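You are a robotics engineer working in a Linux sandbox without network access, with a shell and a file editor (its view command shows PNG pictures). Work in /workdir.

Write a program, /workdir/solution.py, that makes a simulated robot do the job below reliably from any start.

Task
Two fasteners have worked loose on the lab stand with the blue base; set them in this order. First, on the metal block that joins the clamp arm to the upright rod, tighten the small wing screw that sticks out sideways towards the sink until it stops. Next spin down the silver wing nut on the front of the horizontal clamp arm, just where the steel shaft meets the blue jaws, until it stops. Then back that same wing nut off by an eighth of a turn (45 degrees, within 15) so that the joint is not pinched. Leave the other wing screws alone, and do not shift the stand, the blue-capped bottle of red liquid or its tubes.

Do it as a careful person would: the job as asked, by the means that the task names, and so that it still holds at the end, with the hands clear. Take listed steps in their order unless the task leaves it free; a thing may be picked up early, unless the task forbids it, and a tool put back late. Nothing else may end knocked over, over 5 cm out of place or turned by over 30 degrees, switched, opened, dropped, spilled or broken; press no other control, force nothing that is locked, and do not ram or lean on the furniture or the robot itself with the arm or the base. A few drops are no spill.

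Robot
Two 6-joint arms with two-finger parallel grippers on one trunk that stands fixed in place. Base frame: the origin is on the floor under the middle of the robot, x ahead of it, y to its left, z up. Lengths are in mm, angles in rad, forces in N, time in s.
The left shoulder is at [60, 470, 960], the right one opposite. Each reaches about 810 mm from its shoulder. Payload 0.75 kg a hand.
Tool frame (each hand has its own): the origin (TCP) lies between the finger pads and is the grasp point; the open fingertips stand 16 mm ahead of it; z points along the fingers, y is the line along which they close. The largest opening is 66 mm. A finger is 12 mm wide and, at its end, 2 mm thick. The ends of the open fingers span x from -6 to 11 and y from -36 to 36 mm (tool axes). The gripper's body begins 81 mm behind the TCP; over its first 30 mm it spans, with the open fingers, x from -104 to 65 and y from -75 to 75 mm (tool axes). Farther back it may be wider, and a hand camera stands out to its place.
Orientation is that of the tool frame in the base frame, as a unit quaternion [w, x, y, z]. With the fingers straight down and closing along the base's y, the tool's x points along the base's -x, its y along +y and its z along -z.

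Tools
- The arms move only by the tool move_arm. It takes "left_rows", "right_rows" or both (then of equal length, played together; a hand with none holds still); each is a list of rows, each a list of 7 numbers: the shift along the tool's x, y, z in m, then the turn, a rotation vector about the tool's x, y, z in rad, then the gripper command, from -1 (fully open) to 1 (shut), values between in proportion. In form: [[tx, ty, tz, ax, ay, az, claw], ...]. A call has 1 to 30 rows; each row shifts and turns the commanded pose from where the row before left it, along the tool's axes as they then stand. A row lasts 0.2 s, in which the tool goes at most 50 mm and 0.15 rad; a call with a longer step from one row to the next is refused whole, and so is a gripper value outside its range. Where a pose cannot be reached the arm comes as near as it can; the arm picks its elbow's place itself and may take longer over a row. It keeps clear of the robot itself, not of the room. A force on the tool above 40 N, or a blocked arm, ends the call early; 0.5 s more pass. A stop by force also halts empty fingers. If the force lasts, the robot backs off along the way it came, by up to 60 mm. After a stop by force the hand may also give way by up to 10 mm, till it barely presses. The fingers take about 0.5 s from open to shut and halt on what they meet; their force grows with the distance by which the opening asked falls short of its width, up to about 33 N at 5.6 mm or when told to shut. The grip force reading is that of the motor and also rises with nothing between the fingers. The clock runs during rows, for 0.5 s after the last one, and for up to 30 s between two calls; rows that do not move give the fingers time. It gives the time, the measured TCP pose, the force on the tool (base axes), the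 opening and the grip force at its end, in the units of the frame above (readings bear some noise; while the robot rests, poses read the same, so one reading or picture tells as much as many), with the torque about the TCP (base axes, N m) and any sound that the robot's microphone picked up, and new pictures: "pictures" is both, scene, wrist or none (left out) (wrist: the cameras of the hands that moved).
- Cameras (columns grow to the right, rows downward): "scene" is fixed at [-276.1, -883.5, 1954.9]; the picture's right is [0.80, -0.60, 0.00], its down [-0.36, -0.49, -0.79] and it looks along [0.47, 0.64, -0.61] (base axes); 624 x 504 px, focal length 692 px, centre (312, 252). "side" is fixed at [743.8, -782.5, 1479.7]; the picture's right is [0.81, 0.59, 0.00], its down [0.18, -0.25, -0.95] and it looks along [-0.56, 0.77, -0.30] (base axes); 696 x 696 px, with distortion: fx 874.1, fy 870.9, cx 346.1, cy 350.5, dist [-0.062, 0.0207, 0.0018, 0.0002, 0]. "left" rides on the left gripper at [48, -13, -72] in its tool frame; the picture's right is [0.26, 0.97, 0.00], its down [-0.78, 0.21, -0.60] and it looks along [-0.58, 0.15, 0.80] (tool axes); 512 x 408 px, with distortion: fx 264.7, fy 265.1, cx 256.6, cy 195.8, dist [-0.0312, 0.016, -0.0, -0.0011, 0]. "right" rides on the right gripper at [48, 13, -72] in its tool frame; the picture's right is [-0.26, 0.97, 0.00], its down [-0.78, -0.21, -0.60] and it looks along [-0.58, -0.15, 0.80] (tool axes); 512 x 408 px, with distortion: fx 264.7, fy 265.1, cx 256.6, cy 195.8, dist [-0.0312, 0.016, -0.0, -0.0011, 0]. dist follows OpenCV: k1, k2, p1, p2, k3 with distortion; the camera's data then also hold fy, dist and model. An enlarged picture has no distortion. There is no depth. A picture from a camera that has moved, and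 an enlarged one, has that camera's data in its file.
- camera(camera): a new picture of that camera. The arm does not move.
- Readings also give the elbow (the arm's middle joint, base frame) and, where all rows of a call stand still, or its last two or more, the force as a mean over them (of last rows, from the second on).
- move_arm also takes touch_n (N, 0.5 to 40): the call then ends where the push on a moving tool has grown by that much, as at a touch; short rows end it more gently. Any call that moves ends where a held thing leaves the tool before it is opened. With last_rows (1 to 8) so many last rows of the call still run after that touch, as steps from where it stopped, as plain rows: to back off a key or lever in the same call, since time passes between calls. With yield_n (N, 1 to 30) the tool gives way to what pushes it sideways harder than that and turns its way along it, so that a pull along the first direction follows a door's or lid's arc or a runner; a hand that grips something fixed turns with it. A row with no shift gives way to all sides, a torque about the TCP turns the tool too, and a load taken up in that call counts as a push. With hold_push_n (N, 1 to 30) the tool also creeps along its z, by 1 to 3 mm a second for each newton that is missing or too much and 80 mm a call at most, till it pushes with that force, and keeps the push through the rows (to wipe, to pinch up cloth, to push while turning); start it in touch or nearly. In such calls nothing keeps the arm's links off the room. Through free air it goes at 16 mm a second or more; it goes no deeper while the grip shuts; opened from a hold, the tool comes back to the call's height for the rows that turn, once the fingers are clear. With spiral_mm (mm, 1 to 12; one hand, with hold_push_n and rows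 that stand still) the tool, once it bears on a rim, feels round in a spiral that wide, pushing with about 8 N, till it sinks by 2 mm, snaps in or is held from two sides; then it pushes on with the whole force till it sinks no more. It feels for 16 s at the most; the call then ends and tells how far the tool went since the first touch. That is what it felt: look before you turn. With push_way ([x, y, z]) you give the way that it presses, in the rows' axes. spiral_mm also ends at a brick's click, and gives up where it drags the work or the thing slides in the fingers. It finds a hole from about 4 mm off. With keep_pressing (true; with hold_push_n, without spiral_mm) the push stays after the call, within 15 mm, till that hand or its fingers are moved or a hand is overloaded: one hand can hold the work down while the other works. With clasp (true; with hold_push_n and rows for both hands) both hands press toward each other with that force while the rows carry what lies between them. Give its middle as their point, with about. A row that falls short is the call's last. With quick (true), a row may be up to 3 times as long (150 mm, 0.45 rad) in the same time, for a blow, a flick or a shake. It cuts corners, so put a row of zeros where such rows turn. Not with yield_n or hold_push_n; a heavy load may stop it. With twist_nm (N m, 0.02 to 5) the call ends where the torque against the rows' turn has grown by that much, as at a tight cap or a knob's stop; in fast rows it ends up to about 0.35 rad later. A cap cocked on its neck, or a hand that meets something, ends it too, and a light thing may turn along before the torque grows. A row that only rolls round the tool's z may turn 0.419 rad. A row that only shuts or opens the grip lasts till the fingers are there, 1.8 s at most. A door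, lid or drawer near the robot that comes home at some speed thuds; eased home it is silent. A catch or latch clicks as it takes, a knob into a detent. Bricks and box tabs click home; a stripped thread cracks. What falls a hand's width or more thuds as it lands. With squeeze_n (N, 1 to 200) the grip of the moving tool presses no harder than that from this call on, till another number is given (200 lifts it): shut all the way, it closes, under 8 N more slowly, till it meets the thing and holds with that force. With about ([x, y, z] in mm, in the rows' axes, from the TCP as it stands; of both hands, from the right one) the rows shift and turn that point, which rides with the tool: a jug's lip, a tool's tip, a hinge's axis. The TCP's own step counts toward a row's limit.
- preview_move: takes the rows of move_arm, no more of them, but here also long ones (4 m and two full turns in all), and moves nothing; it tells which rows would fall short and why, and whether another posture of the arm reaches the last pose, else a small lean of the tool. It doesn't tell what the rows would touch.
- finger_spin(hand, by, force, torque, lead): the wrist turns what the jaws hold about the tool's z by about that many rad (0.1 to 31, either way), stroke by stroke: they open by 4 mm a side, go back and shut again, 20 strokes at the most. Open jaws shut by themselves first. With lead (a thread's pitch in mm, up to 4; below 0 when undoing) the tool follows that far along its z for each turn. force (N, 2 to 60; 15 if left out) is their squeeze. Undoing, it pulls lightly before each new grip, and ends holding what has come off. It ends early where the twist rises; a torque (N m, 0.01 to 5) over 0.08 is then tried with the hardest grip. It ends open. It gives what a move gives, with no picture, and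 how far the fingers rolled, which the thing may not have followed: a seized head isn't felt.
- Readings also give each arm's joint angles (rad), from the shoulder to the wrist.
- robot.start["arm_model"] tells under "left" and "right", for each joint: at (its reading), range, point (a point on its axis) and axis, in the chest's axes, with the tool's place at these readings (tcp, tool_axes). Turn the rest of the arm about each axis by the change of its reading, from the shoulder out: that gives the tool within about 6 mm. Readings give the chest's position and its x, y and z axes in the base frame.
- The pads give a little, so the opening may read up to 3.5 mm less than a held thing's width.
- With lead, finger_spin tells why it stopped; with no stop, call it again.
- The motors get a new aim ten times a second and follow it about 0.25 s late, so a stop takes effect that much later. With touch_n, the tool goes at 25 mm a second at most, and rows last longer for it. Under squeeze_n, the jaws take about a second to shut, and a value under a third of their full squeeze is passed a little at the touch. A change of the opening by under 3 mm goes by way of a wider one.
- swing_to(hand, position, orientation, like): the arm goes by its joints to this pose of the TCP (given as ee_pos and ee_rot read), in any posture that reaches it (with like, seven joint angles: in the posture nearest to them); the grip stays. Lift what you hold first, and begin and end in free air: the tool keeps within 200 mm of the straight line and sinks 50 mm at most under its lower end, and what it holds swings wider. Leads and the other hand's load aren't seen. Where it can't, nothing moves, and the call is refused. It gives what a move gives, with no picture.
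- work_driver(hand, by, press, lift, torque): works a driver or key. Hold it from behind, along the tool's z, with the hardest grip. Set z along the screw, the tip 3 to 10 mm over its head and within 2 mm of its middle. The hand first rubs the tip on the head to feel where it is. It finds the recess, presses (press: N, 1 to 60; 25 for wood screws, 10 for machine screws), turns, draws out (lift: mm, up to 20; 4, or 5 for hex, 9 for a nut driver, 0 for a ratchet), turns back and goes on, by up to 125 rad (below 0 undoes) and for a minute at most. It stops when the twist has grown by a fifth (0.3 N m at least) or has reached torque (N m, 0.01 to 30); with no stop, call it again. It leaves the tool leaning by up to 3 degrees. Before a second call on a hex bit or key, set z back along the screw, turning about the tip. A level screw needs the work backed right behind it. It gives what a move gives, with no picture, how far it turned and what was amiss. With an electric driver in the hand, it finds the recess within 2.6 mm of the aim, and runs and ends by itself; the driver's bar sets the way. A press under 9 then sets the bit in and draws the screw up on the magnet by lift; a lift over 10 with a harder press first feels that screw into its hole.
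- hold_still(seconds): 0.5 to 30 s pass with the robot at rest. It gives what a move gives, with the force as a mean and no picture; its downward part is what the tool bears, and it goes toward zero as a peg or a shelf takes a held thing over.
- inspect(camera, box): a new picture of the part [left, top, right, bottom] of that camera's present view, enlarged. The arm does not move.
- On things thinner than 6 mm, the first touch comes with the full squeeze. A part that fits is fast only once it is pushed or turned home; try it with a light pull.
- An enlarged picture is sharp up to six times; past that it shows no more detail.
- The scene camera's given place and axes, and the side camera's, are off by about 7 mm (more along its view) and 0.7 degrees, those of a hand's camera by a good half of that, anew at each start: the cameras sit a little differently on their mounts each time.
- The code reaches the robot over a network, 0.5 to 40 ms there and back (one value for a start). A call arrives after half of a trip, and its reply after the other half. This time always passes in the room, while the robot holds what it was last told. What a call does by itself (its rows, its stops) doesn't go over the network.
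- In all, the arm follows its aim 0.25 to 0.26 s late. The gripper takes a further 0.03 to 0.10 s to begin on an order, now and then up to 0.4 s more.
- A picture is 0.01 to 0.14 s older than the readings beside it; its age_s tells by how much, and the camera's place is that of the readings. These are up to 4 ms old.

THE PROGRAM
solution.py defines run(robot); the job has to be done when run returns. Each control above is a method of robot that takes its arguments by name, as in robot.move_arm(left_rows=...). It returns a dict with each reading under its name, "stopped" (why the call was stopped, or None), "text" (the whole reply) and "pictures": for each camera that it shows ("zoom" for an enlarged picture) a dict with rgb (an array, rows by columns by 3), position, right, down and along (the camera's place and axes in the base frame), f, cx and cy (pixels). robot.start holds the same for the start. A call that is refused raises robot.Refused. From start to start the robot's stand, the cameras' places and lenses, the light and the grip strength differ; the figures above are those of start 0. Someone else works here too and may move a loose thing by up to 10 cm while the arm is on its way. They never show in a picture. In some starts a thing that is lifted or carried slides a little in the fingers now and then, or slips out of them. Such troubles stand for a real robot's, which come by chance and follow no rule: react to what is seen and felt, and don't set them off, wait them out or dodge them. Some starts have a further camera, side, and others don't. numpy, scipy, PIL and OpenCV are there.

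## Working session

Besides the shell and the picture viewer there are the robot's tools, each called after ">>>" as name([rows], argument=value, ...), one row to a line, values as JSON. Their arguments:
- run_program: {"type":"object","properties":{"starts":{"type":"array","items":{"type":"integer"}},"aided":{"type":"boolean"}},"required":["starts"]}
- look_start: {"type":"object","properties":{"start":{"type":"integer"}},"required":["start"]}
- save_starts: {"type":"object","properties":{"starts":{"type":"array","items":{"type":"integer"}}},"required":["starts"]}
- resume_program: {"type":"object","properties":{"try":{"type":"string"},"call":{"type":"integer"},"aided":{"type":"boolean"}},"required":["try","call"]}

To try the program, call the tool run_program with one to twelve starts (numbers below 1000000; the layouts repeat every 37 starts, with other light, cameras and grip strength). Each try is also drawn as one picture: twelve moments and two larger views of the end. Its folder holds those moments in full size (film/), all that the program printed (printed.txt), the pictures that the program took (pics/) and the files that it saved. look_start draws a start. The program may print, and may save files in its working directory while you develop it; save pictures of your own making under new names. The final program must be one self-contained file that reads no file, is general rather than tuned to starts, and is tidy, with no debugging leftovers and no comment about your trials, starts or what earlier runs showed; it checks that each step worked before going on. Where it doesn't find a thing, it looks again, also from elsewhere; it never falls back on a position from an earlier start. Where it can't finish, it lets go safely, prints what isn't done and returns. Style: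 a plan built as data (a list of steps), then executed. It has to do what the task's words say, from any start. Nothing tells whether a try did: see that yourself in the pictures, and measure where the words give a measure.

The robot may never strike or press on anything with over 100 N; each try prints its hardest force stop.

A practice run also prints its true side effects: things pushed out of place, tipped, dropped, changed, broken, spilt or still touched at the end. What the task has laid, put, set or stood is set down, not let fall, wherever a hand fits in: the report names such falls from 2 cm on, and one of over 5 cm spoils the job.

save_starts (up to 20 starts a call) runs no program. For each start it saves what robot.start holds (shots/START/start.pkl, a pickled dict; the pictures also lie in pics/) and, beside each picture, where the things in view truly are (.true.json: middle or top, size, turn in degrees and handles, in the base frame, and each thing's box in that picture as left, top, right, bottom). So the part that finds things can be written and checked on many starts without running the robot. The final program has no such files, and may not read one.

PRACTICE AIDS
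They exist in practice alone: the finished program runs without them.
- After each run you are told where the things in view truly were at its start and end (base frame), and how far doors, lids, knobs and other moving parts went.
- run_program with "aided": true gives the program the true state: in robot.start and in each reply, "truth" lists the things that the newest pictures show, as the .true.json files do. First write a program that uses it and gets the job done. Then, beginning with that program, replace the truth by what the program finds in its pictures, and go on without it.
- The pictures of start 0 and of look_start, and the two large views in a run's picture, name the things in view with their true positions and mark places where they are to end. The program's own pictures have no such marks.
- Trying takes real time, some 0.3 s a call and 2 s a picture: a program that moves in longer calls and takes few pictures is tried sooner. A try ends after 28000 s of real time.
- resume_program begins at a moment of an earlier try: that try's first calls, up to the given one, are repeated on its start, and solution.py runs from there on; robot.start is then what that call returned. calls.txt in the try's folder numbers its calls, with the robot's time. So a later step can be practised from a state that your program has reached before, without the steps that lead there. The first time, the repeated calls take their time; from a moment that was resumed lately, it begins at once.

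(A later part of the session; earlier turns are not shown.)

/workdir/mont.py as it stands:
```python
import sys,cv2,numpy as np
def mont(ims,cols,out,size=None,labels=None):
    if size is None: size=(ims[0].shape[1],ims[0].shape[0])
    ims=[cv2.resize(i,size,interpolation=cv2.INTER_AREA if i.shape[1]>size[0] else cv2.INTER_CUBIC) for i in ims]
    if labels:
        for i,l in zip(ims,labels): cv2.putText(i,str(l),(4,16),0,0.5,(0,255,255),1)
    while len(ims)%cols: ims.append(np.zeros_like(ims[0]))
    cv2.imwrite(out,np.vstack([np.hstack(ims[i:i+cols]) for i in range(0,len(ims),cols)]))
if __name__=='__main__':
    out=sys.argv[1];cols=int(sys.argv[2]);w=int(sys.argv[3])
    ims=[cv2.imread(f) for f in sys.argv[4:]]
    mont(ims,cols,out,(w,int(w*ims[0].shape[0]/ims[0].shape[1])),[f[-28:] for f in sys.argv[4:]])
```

View /workdir/v/a.png

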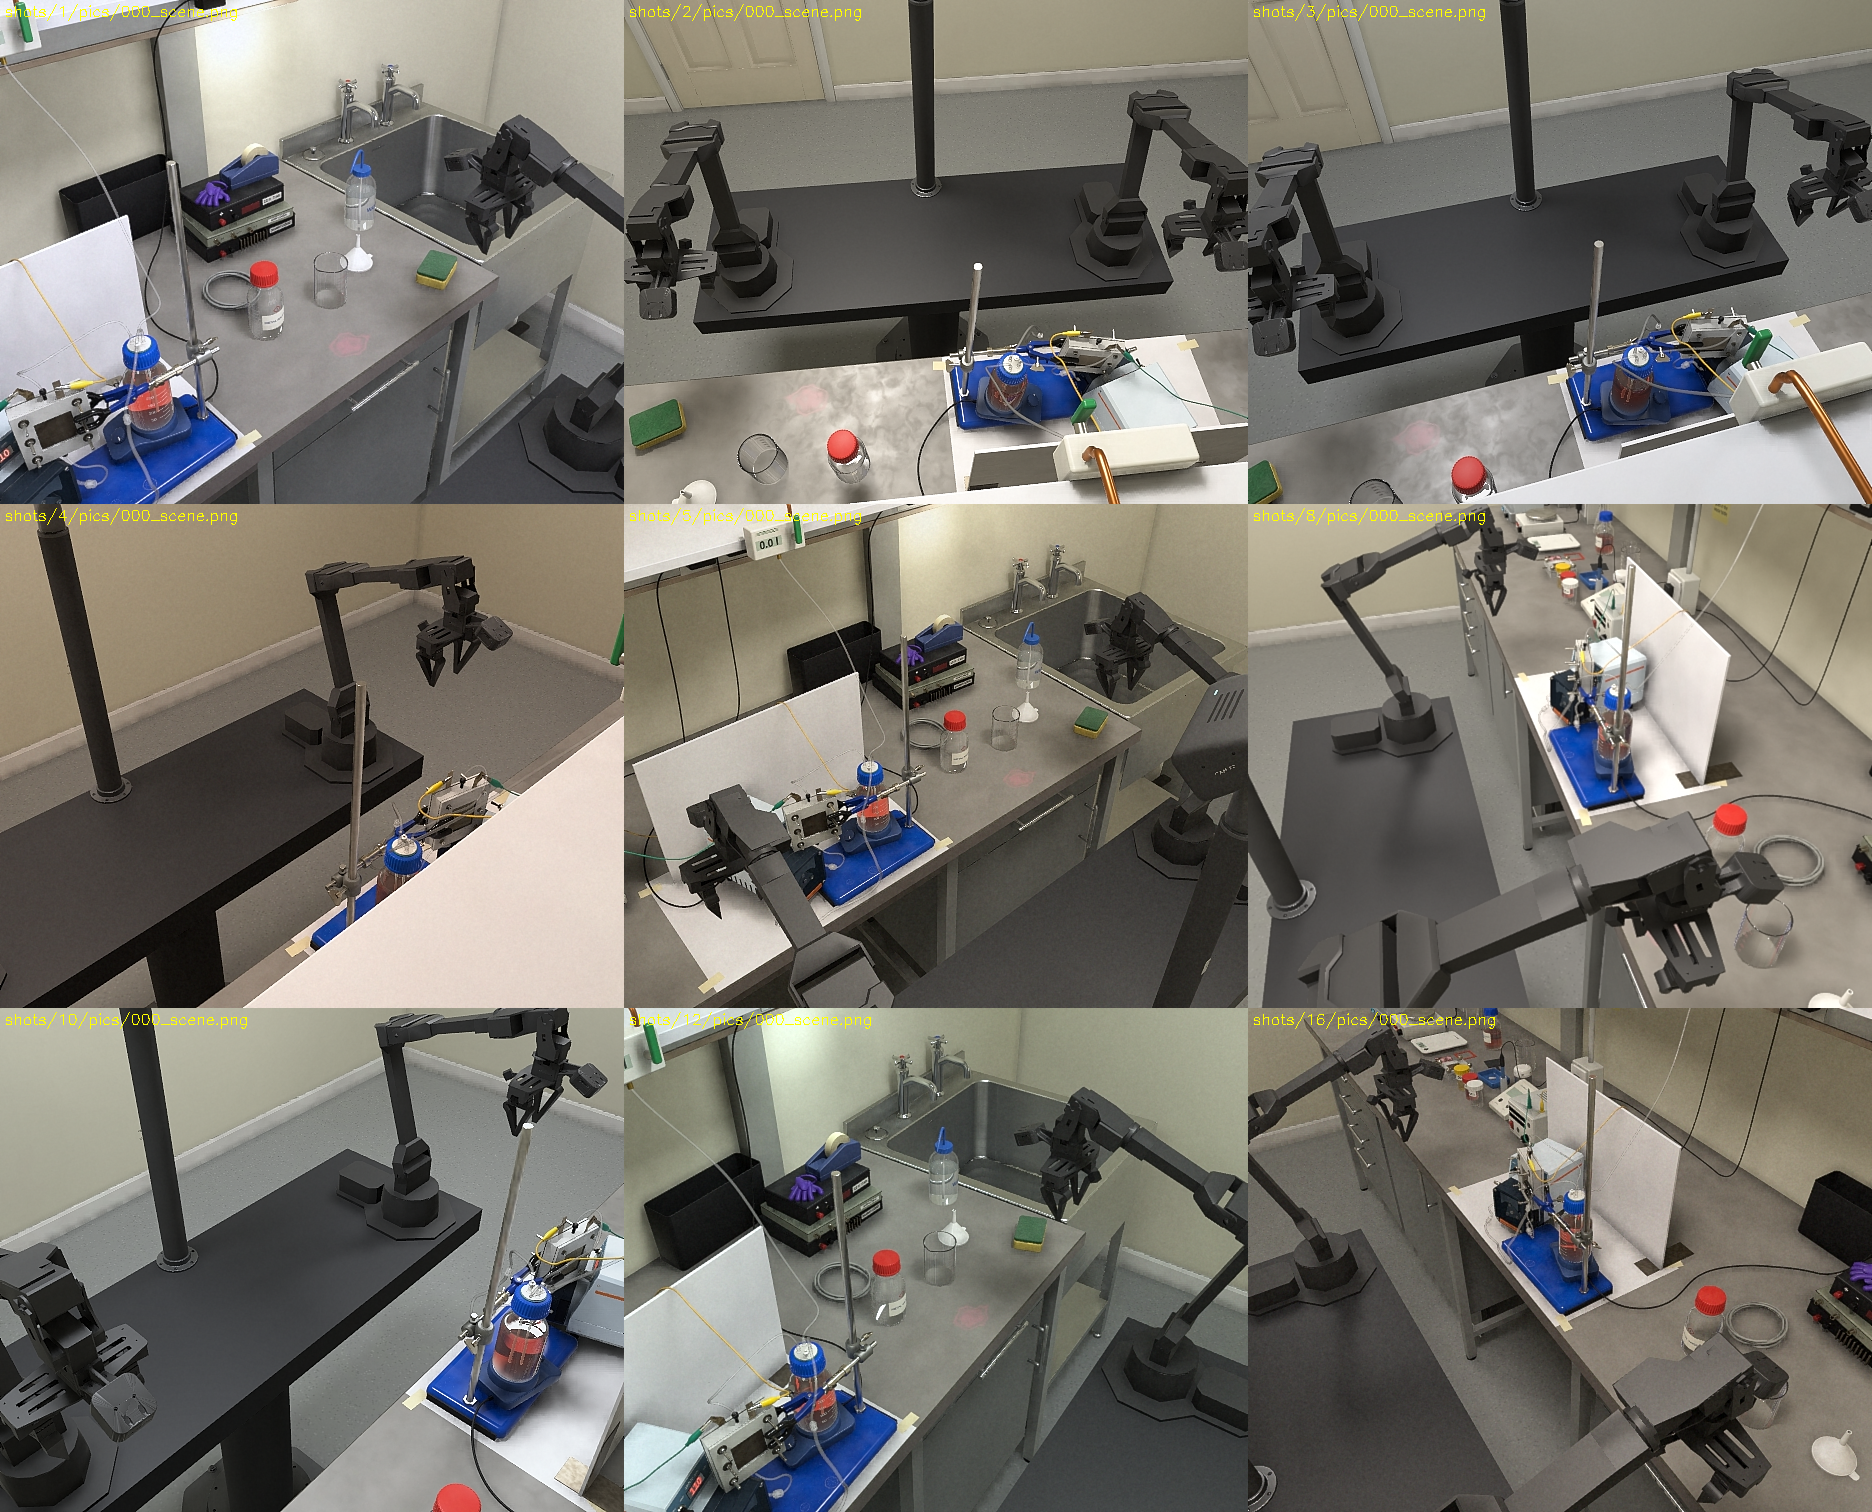

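View /workdir/v/b.png

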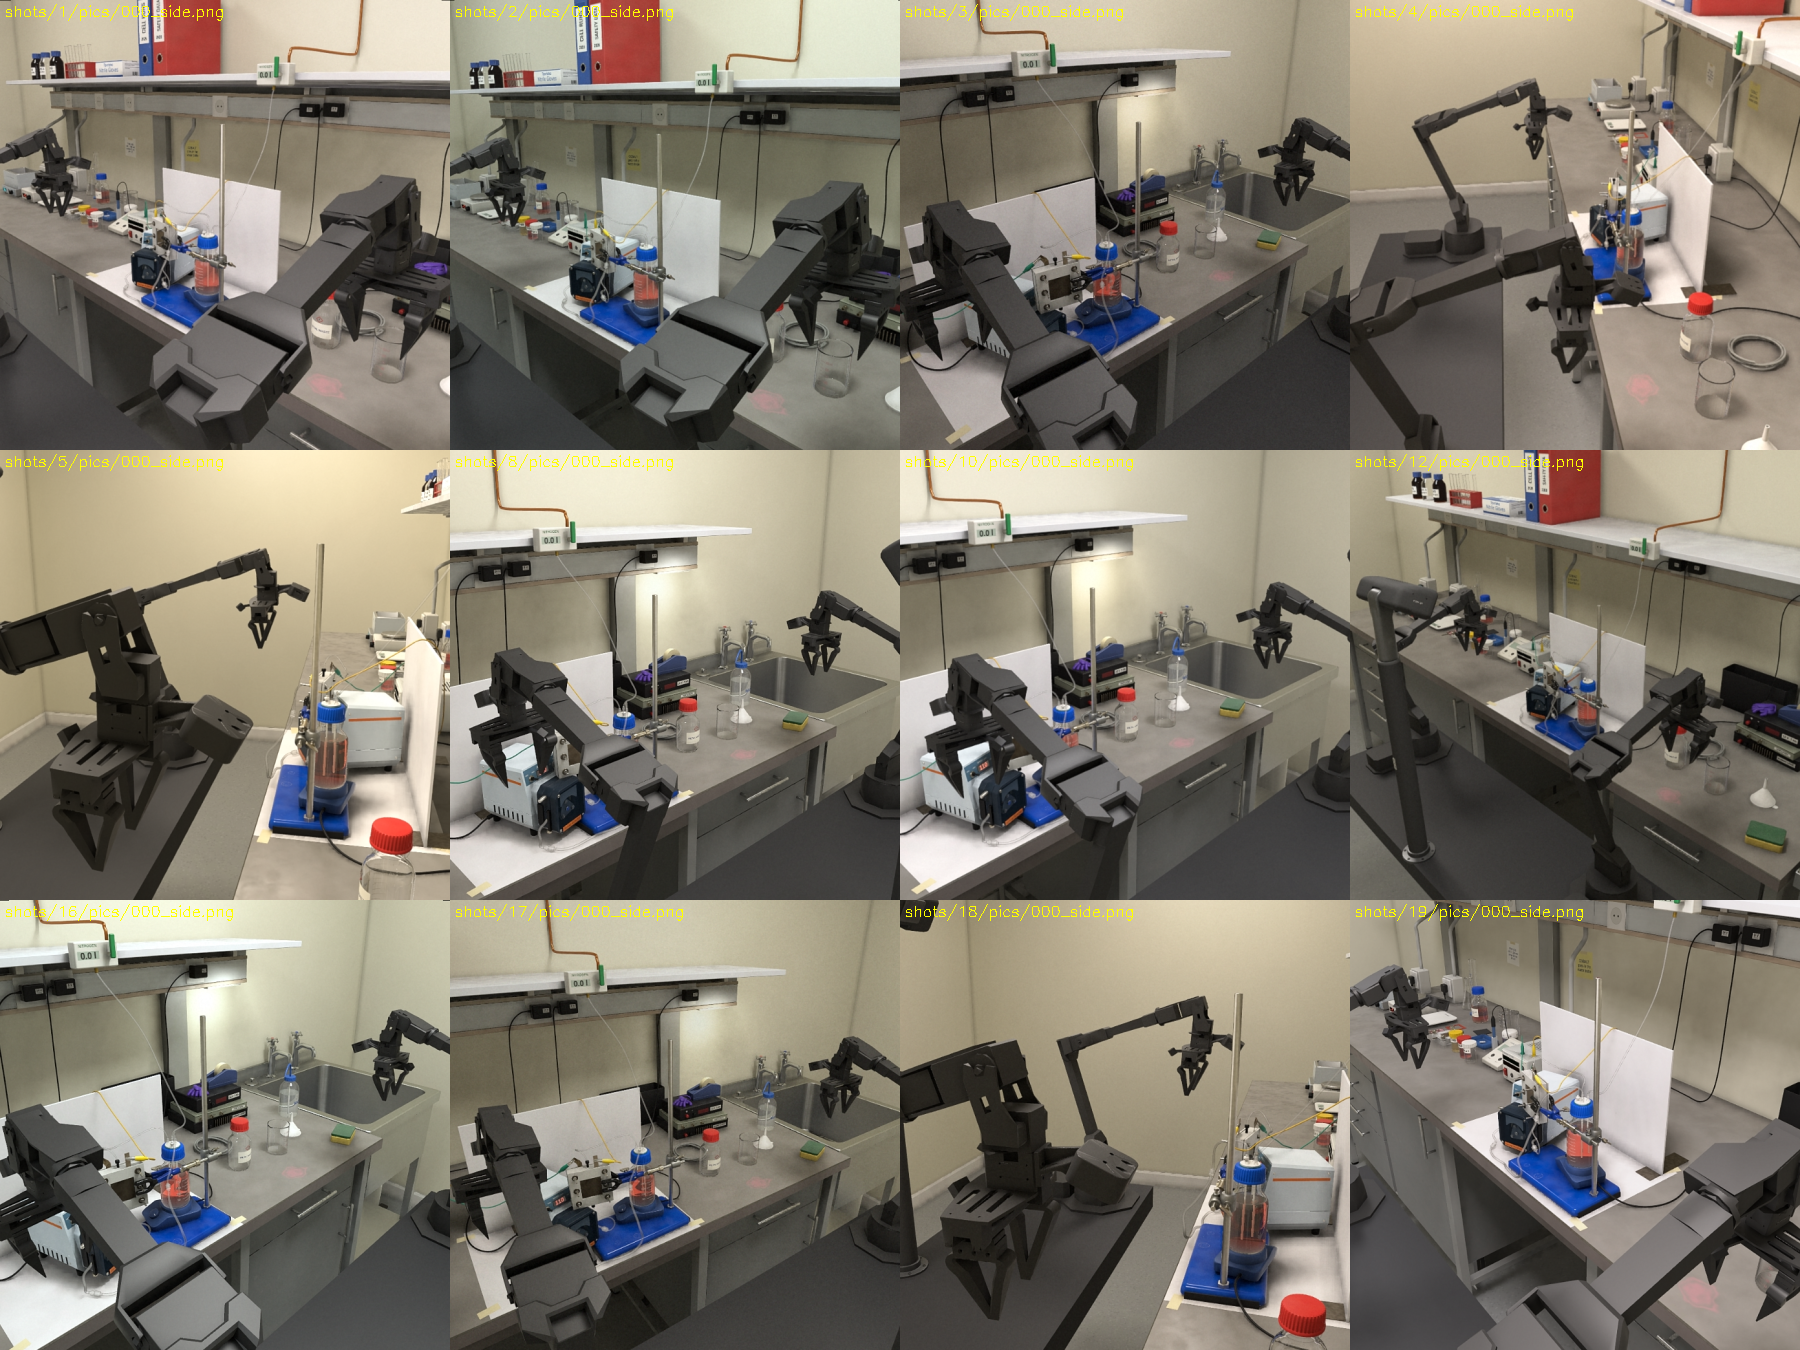

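```bash
cd /workdir; cat > lib0.py <<'E'
import numpy as np, pickle
from scipy.spatial.transform import Rotation as Rot
def q2R(q): return Rot.from_quat([q[1],q[2],q[3],q[0]]).as_matrix()
def R2q(R):
    q=Rot.from_matrix(R).as_quat(); return [float(q[3]),float(q[0]),float(q[1]),float(q[2])]
def frame(z,x):
    z=np.array(z,float);z/=np.linalg.norm(z);x=np.array(x,float);x-=z*(x@z);x/=np.linalg.norm(x)
    return np.column_stack([x,np.cross(z,x),z])
def fk(m,q):
    R=np.eye(3);t=np.zeros(3);pts=[]
    for a,p,q0,qi in zip(m['axis'],m['point'],m['at'],q):
        a=np.array(a,float);p=np.array(p,float)
        pts.append(R@p+t+[0,0,960])
        if not a.any(): continue
        Ri=Rot.from_rotvec(a/np.linalg.norm(a)*(qi-q0)).as_matrix()
        t=t+R@(p-Ri@p);R=R@Ri
    return R@np.array(m['tcp'])+t+[0,0,960],R@np.array(m['tool_axes']).T,pts
def ik(m,p,R,q0):
    from scipy.optimize import least_squares
    idx=[0,1,3,4,5,6]
    def f(x):
        q=np.zeros(7);q[idx]=x
        pp,RR,_=fk(m,q)
        return np.r_[pp-p,200*Rot.from_matrix(RR@R.T).as_rotvec()]
    rg=np.array(m['range'])[idx]
    s=least_squares(f,np.clip(np.array(q0)[idx],rg[:,0]+1e-3,rg[:,1]-1e-3),bounds=(rg[:,0],rg[:,1]))
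    q=np.zeros(7);q[idx]=s.x
    return q,np.linalg.norm(s.fun)
E
cat > t.py <<'E'
from lib0 import *
np.set_printoptions(precision=2,suppress=True)
s=pickle.load(open('shots/0/start.pkl','rb'))
rng=np.random.default_rng(0)
for h,p,z in [('right',[449,-61,1075],[0,1,0]),('right',[499,-11,1075],[0,1,0]),('right',[449,-200,1075],[0,1,0]),('left',[422,60,1076],[1,0,0]),('left',[472,110,1076],[1,0,0]),('left',[280,60,1076],[1,0,0])]:
    m=s['arm_model'][h]
    for x in [[0,0,1],[0,0,-1]]:
        sols=set()
        for k in range(12):
            q0=np.array(m['at'])+rng.normal(size=7)*[.5,.3,0,.3,1.5,1.5,1.5]
            q,e=ik(m,np.array(p),frame(z,x),q0)
            if e<1: sols.add(tuple(np.round(q,2).tolist()))
        print(h,p,x,sols)
E
python3 t.py
```

```text
right [449, -61, 1075] [0, 0, 1] {(0.49, 0.41, 0.0, 1.63, -1.33, -1.14, -2.1), (0.49, 0.41, 0.0, 1.63, 1.81, 1.14, 1.04)}
right [449, -61, 1075] [0, 0, -1] {(0.49, 0.41, 0.0, 1.63, 1.81, 1.13, -2.1), (0.49, 0.41, 0.0, 1.63, -1.33, -1.13, 1.05)}
right [499, -11, 1075] [0, 0, 1] {(0.53, 0.63, 0.0, 1.26, -1.39, -1.07, -1.93), (0.53, 0.63, 0.0, 1.26, 1.75, 1.07, 1.21)}
right [499, -11, 1075] [0, 0, -1] {(0.53, 0.63, 0.0, 1.26, -1.39, -1.07, 1.21), (0.53, 0.63, 0.0, 1.26, 1.75, 1.07, -1.93)}
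right [449, -200, 1075] [0, 0, 1] {(0.18, 0.28, 0.0, 1.84, 1.67, 1.42, 1.01)}
right [449, -200, 1075] [0, 0, -1] {(0.18, 0.28, 0.0, 1.84, -1.48, -1.42, 1.01), (0.18, 0.28, 0.0, 1.84, 1.66, 1.42, -2.13)}
left [422, 60, 1076] [0, 0, 1] {(1.19, 0.41, 0.0, 1.63, -1.75, 1.24, -1.07), (1.19, 0.41, 0.0, 1.63, 1.39, -1.24, 2.07)}
left [422, 60, 1076] [0, 0, -1] {(1.19, 0.41, 0.0, 1.63, -1.75, 1.24, 2.07), (1.19, 0.41, 0.0, 1.63, 1.39, -1.24, -1.07)}
left [472, 110, 1076] [0, 0, 1] {(1.04, 0.34, 0.0, 1.74, -1.85, 1.11, -0.99), (1.04, 0.34, 0.0, 1.74, 1.29, -1.11, 2.15)}
left [472, 110, 1076] [0, 0, -1] {(1.04, 0.34, 0.0, 1.74, -1.85, 1.11, 2.15), (1.04, 0.34, 0.0, 1.74, 1.29, -1.11, -0.99)}
left [280, 60, 1076] [0, 0, 1] {(1.52, 0.32, 0.0, 1.78, -1.6, 1.53, -1.05), (1.52, 0.32, 0.0, 1.78, 1.55, -1.53, 2.09)}
left [280, 60, 1076] [0, 0, -1] {(1.52, 0.32, 0.0, 1.78, 1.55, -1.53, -1.05), (1.52, 0.32, 0.0, 1.78, -1.59, 1.53, 2.09)}
```

```bash
cd /workdir; cat lib0.py > solution.py; cat >> solution.py <<'E'
np.set_printoptions(precision=2,suppress=True,linewidth=200)
LOG=[]
def show(tag,r,h):
    print(tag,r['time'],r[h+'_ee_pos'],r[h+'_ee_rot'],'q',r[h+'_joint angles'],'F',r[h+'_ft_force'],r[h+'_moment'],'w',r[h+'_gripper_width'],r['stopped'])
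    LOG.append((tag,r))
def goto(robot,r,h,p,R,claw=-1,step=25):
    p0=np.array(r[h+'_ee_pos']);R0=q2R(r[h+'_ee_rot'])
    w=Rot.from_matrix(R0.T@R).as_rotvec();d=np.array(p)-p0
    n=int(max(1,np.ceil(np.linalg.norm(d)/step),np.ceil(np.linalg.norm(w)/.12)))
    rows=[]
    for i in range(n):
        Ri=R0@Rot.from_rotvec(w*i/n).as_matrix()
        rows.append([*(Ri.T@d/n/1000),*(w/n),claw])
    rows=[[float(v) for v in x] for x in rows]
    r=robot.move_arm(**{h+'_rows':rows},pictures='wrist')
    show('goto %s'%(p,),r,h)
    return r
def run(robot):
    T={t['name']:t for t in robot.start['truth']}
    S=np.array(T['boss head wing screw']['handles'][0]);N=np.array(T['clamp shaft wing nut']['handles'][0])
    for h,P,z,like in [('right',S,[0,1,0],[.18,.28,0,1.84,1.67,1.42,1.01]),('left',N,[1,0,0],[1.52,.32,0,1.78,-1.6,1.53,-1.05])]:
        z=np.array(z);R=frame(z,[0,0,1])
        r=robot.swing_to(hand=h,position=(P-z*150+[-40 if h=='right' else 0,0,110]).tolist(),orientation=R2q(R),like=like);show('swing',r,h)
        print(r['text'])
        r=robot.camera(camera=h);LOG.append(('cam',r));print(r.keys(),r['text'])
        r=robot.move_arm(**{h+'_rows':[[0,0,0,0,0,0,-1]]});show('zero',r,h)
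        print(r['text'])
        r=robot.move_arm(**{h+'_rows':[[0,0,0,0,0,0,-1]]});show('zero',r,h)
        r=goto(robot,r,h,P-z*150+[0,0,40],R)
        r=goto(robot,r,h,P-z*80+[0,0,10],R)
        r=goto(robot,r,h,P-z*45,R)
        z_=robot.inspect(camera=h,box=[190,60,390,220]);LOG.append(('zoom',z_));print(z_['text'],{k:(v if k!='rgb' else v.shape) for k,v in z_['pictures']['zoom'].items()})
        r=goto(robot,r,h,P-z*45,R,claw=0.5)
        r=goto(robot,r,h,P-z*45,R,claw=1)
        r=goto(robot,r,h,P-z*150+[0,0,40],R)
    pickle.dump(LOG,open('log.pkl','wb'))
E
```

```text
(no output)
```

>>> run_program(starts=[0], aided=true)

```text
start 0: the program ran to its end; ended at 22 s after 22 calls; force stops 0; side effects: none; picture: runs/003_start0/film.png
truly, at the start (base frame, mm): boss head wing screw middle [449.0, -59.0, 1075.0], turned to 50.0 degrees (shut 0.0, open 180.0); clamp shaft wing nut middle [424.0, 60.0, 1076.0], turned to 100.0 degrees (shut 0.0, open 180.0); green crocodile clip middle [482.0, 247.0, 1131.0], turned -89.0 degrees; pump inlet tube middle [415.0, 327.0, 933.0]; green test lead middle [583.0, 436.0, 1064.0]; pump track shoe middle [434.0, 255.0, 995.0], slid to -0.0 (shut 0.0, open 6.0); tube connector middle [396.0, 321.0, 907.0], turned -53.0 degrees; flow cell middle [445.0, 203.0, 1086.0], turned -89.0 degrees; pump rotor middle [437.0, 256.0, 962.0], turned to -0.0 degrees (shut 0.0, open 360.0); pump speed knob middle [489.0, 233.0, 1041.0], turned to 124.1 degrees (shut 0.0, open 270.0); used beaker middle [550.0, -420.0, 947.0], turned -90.0 degrees; yellow crocodile clip middle [438.0, 170.0, 1140.0], turned -89.0 degrees; sponge middle [450.0, -650.0, 916.0]; peristaltic pump middle [514.0, 280.0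, 982.0], turned -73.0 degrees; red bottle cap middle [565.0, -260.0, 1040.0], turned -175.0 degrees; feed tube middle [369.0, 181.0, 947.0]
truly, at the end (base frame, mm): boss head wing screw middle [449.0, -59.0, 1075.0], turned to 50.0 degrees (shut 0.0, open 180.0); clamp shaft wing nut middle [424.0, 60.0, 1076.0], turned to 100.0 degrees (shut 0.0, open 180.0); red bottle cap middle [565.0, -260.0, 1040.0], turned -175.0 degrees; tube connector middle [402.0, 122.0, 1069.0], turned 161.0 degrees; suction tube middle [430.0, 84.0, 1128.0]; stand clamp middle [435.0, 30.0, 1075.0], slid to -56.5 (shut 0.0, open 250.0); waste bottle middle [565.0, -260.0, 972.0], turned -175.0 degrees; yellow crocodile clip middle [438.0, 170.0, 1140.0], turned -89.0 degrees; clamp jaw middle [456.0, 133.0, 1077.0], turned to 0.0 degrees (shut 0.0, open 8.0); port cap middle [476.0, 50.0, 1057.0], turned -89.0 degrees; clamp wing screw middle [471.0, 101.0, 1078.0], turned to 0.2 degrees (shut 0.0, open 360.0); reservoir bottle middle [476.0, 50.0, 1034.0], turned -89.0 degrees; feed tube middle [369.0, 181.0, 947.0]; flow cell middle [445.0, 203.0, 1086.0], turned -89.0 degrees; return line middle [490.0, 149.0, 1154.0]; retort stand middle [446.0, 88.0, 1151.0], turned -89.0 degrees
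truly, parts that move: boss head wing screw turns from 0 (shut) to 180 (open) degrees: 50 at the start, 50 to 50 on the way, 50 at the end; clamp shaft wing nut turns from 0 (shut) to 180 (open) degrees: 100 at the start, 100 to 100 on the way, 100 at the end; pump track shoe slides from 0 (shut) to 6 (open) mm: -0 at the start, -0 to -0 on the way, -0 at the end; pump rotor turns from 0 (shut) to 360 (open) degrees: -0 at the start, -0 to -0 on the way, -0 at the end; pump speed knob turns from 0 (shut) to 270 (open) degrees: 124.1 at the start, 124.1 to 124.1 on the way, 124.1 at the end; stand clamp slides from 0 (shut) to 250 (open) mm: -56.5 at the start, -56.5 to -56.5 on the way, -56.5 at the end; clamp wing screw turns from 0 (shut) to 360 (open) degrees: 0.2 at the start, 0.2 to 0.2 on the way, 0.2 at the end; clamp jaw turns from 0 (shut) to 8 (open) degrees: 0 at the start, 0 to 0 on the way, 0 at the end
3] q [1.538, 0.194, 0.0, 1.578, -1.566, 1.541, -1.377] F [0.3, 8.7, -0.9] [-0.04, 0.15, 0.23] w 65.9 None
time: 14.6
left_ee_pos: [273.1, 60.9, 1180.4]
left_ee_rot: [-0.004, 0.712, 0.0, 0.703]
left_ft_force: [0.3, 8.7, -0.9]
left_mean force: [0.04, 7.71, -0.3]
left_moment: [-0.04, 0.15, 0.23]
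left_gripper_width: 65.9
left_grip_force: 0.1
left_joint angles: [1.538, 0.194, 0.0, 1.578, -1.566, 1.541, -1.377]
left_elbow: [63.8, 354.0, 1242.9]
right_ee_pos: [453.2, -210.3, 1104.3]
right_ee_rot: [-0.504, 0.506, 0.495, 0.495]
right_ft_force: [15.5, 3.4, -2.1]
right_mean force: [15.64, 3.61, -2.78]
right_moment: [-0.04, 0.0, -0.32]
right_gripper_width: 65.9
right_grip_force: 0.1
right_joint angles: [0.152, 0.237, 0.0, 1.792, 1.637, 1.435, 1.126]
right_elbow: [187.0, -451.0, 1238.1]
left joints allow a turn about the tool's z of: [1.571, -4.363]
chest position: [0.0, -0.0, 960.1]
chest axes: [[1.0, 0.0, 0.0], [0.0, 1.0, 0.0], [0.0, 0.0, 1.0]]
zero 15.3 [273.1, 61.1, 1180.3] [-0.004, 0.711, 0.0, 0.703] q [1.538, 0.194, 0.0, 1.578, -1.566, 1.541, -1.377] F [-0.1, 7.3, -0.2] [0.0, 0.12, 0.24] w 65.9 None
goto [ 272.   60. 1116.] 16.5 [272.6, 58.2, 1120.0] [0.001, 0.708, 0.0, 0.706] q [1.539, 0.26, 0.0, 1.702, -1.581, 1.541, -1.18] F [1.4, -3.5, 4.4] [0.03, 0.21, -0.07] w 65.9 None
goto [ 342.   60. 1086.] 17.8 [339.9, 59.1, 1086.4] [0.0, 0.706, 0.001, 0.708] q [1.379, 0.328, 0.0, 1.724, -1.663, 1.403, -1.082] F [-0.9, -2.8, 4.8] [-0.01, -0.03, 0.33] w 65.9 None
goto [ 377.   60. 1076.] 18.8 [376.5, 62.8, 1069.9] [-0.006, 0.707, -0.005, 0.707] q [1.292, 0.368, 0.0, 1.721, -1.71, 1.332, -1.052] F [-6.1, 14.8, 0.8] [-0.03, 0.0, 0.36] w 65.9 None
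2.53 times; it has an f, cx and cy of its own {'position': array([ 303.4,   74.3, 1119.7]), 'right': array([ 0.  , -0.97,  0.24]), 'down': array([-0.6 , -0.2 , -0.78]), 'along': array([ 0.8 , -0.14, -0.58]), 'f': 669.7, 'cx': 169.5, 'cy': 347.7, 'age_s': 0.028, 'rgb': (410, 512, 3)}
goto [ 377.   60. 1076.] 19.6 [378.6, 58.7, 1074.3] [0.001, 0.707, -0.005, 0.707] q [1.288, 0.368, 0.0, 1.703, -1.714, 1.318, -1.056] F [-4.1, 13.0, -1.1] [0.03, -0.27, 0.19] w 16.0 None
goto [ 377.   60. 1076.] 20.9 [378.4, 59.7, 1074.2] [0.0, 0.708, 0.0, 0.707] q [1.288, 0.368, 0.0, 1.702, -1.709, 1.323, -1.054] F [-2.0, 11.4, -2.0] [0.01, 0.01, -0.35] w 0.0 None
goto [ 272.   60. 1116.] 22.4 [273.5, 54.6, 1108.1] [-0.006, 0.705, -0.006, 0.709] q [1.538, 0.288, 0.0, 1.707, -1.59, 1.543, -1.162] F [1.7, -10.2, -4.6] [-0.03, -0.01, -0.34] w 65.9 None
```

```bash
cd /workdir/runs/003_start0; ls . pics film; grep -E '^(swing|zero|goto)' printed.txt | head -12; cat calls.txt | cut -c1-200
```

```text
.:
calls.txt
film
film.png
log.pkl
pics
printed.txt
solution.py

film:
00_0s.png
01_0s.png
02_5s.png
03_5s.png
04_11s.png
05_11s.png
06_16s.png
07_16s.png
08_22s.png
09_22s.png
10_22s.png
11_22s.png

pics:
000_left.json
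000_left.png
000_right.json
000_right.png
000_scene.json
000_scene.png
000_side.json
000_side.png
002_right.json
002_right.png
005_right.json
005_right.png
007_right.json
007_right.png
008_right.json
008_right.png
009_zoom.json
009_zoom.png
010_right.json
010_right.png
011_right.json
011_right.png
012_right.json
012_right.png
015_left.json
015_left.png
018_left.json
018_left.png
020_left.json
020_left.png
021_left.json
021_left.png
022_zoom.json
022_zoom.png
023_left.json
023_left.png
024_left.json
024_left.png
025_left.json
025_left.png
swing 2.6 [408.4, -211.8, 1184.0] [-0.496, 0.501, 0.505, 0.498] q [0.166, 0.01, 0.0, 1.806, 1.6, 1.407, 1.318] F [1.5, -1.4, 6.1] [-0.06, -0.05, 0.38] w 65.9 None
zero 3.4 [408.8, -211.6, 1183.5] [-0.496, 0.502, 0.504, 0.498] q [0.166, 0.01, 0.0, 1.806, 1.602, 1.407, 1.318] F [0.4, -1.2, 6.1] [-0.1, -0.04, 0.29] w 65.9 None
zero 4.1 [409.8, -211.6, 1182.8] [-0.498, 0.502, 0.502, 0.498] q [0.166, 0.014, 0.0, 1.808, 1.604, 1.407, 1.316] F [3.7, 0.0, 6.5] [-0.15, -0.02, -0.01] w 65.9 None
goto [ 449. -211. 1115.] 5.5 [445.1, -209.3, 1111.9] [-0.504, 0.506, 0.497, 0.493] q [0.157, 0.204, 0.0, 1.81, 1.634, 1.429, 1.141] F [-16.5, -0.9, -1.1] [-0.28, 0.01, -0.27] w 65.9 None
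goto [ 449. -141. 1085.] 6.6 [449.4, -143.7, 1083.4] [-0.498, 0.5, 0.501, 0.501] q [0.314, 0.304, 0.0, 1.77, 1.726, 1.295, 1.04] F [-14.6, -6.6, 0.3] [0.04, 0.0, 0.32] w 65.9 None
goto [ 449. -106. 1075.] 7.6 [449.8, -105.3, 1075.8] [-0.5, 0.499, 0.501, 0.5] q [0.4, 0.358, 0.0, 1.716, 1.772, 1.223, 1.035] F [-15.8, -8.5, -0.1] [0.04, -0.02, 0.31] w 65.9 None
goto [ 449. -106. 1075.] 8.4 [451.2, -104.5, 1075.2] [-0.5, 0.5, 0.499, 0.501] q [0.401, 0.361, 0.0, 1.712, 1.775, 1.223, 1.03] F [-11.1, -5.1, 1.0] [-0.01, -0.03, -0.06] w 16.0 None
goto [ 449. -106. 1075.] 9.7 [450.9, -104.7, 1074.7] [-0.5, 0.499, 0.499, 0.502] q [0.401, 0.363, 0.0, 1.714, 1.777, 1.223, 1.026] F [6.2, 3.3, 4.6] [-0.3, -0.07, -0.24] w 0.0 None
goto [ 449. -211. 1115.] 11.2 [454.1, -209.1, 1104.0] [-0.504, 0.506, 0.495, 0.495] q [0.154, 0.241, 0.0, 1.789, 1.639, 1.431, 1.126] F [18.5, 3.5, -2.2] [-0.02, -0.02, -0.33] w 65.9 None
swing 13.8 [273.6, 61.4, 1180.4] [-0.004, 0.712, 0.001, 0.702] q [1.536, 0.194, 0.0, 1.578, -1.564, 1.541, -1.375] F [-0.5, 6.7, 0.4] [-0.06, 0.1, 0.34] w 65.9 None
zero 14.6 [273.1, 60.9, 1180.4] [-0.004, 0.712, 0.0, 0.703] q [1.538, 0.194, 0.0, 1.578, -1.566, 1.541, -1.377] F [0.3, 8.7, -0.9] [-0.04, 0.15, 0.23] w 65.9 None
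zero 15.3 [273.1, 61.1, 1180.3] [-0.004, 0.711, 0.0, 0.703] q [1.538, 0.194, 0.0, 1.578, -1.566, 1.541, -1.377] F [-0.1, 7.3, -0.2] [0.0, 0.12, 0.24] w 65.9 None
1 2.6 s swing_to
2 2.6 s camera
3 3.4 s move_arm
4 4.1 s move_arm
5 5.5 s move_arm
6 6.6 s move_arm
7 7.6 s move_arm
8 7.7 s inspect
9 8.4 s move_arm
10 9.7 s move_arm
11 11.2 s move_arm
12 13.8 s swing_to
13 13.8 s camera
14 14.6 s move_arm
15 15.3 s move_arm
16 16.5 s move_arm
17 17.8 s move_arm
18 18.8 s move_arm
19 18.8 s inspect
20 19.6 s move_arm
21 20.9 s move_arm
22 22.4 s move_arm
```

View /workdir/runs/003_start0/film.png

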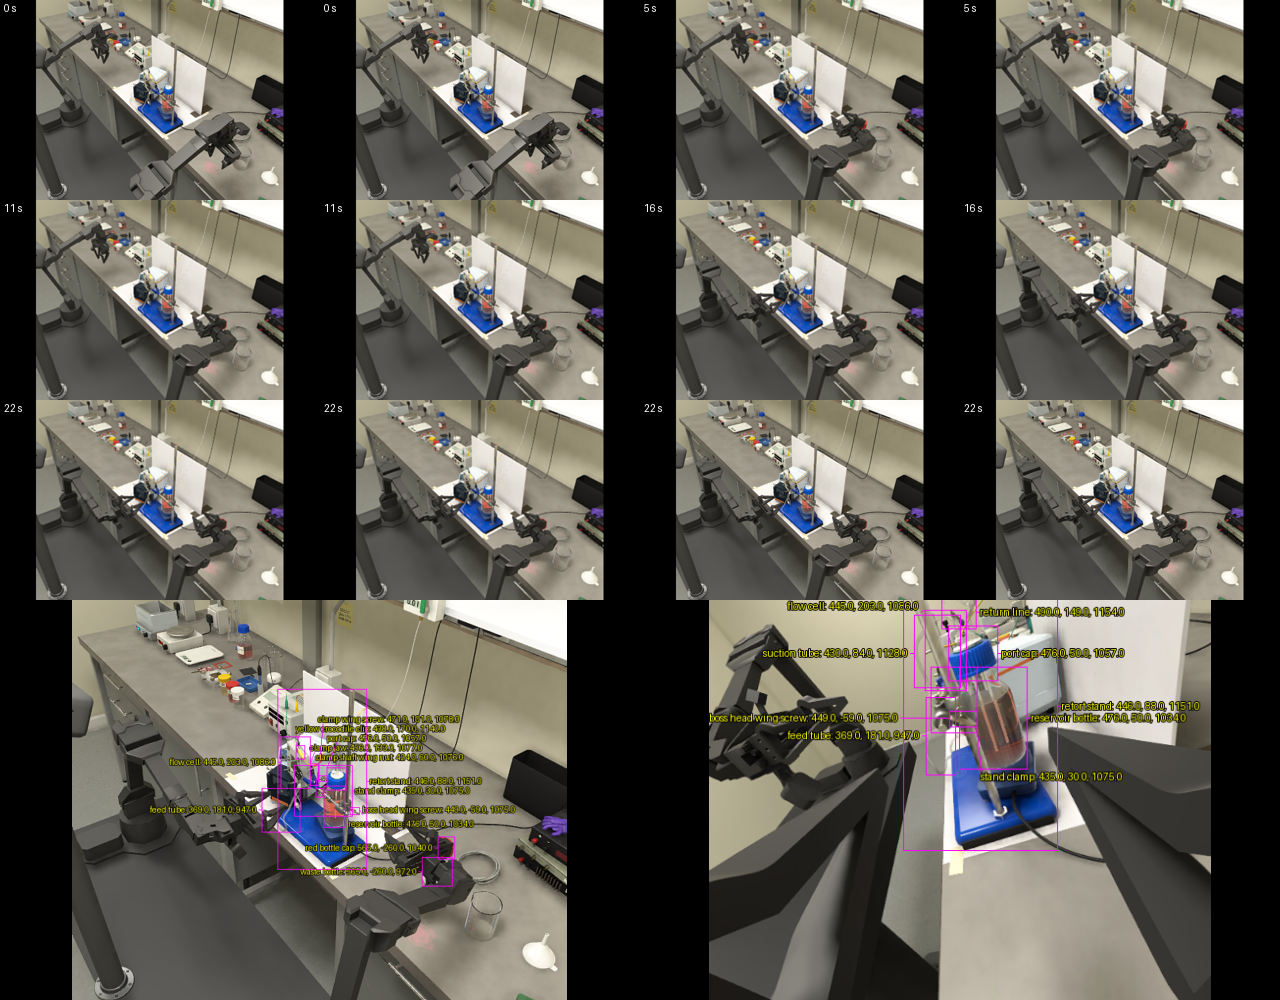

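```bash
cd /workdir; P=runs/003_start0/pics; python3 mont.py v/a.png 3 600 $P/{002_right,005_right,007_right,008_right,009_zoom,010_right}.png;  python3 mont.py v/b.png 3 600 $P/{015_left,018_left,020_left,021_left,022_zoom,023_left}.png
```

```text
(no output)
```

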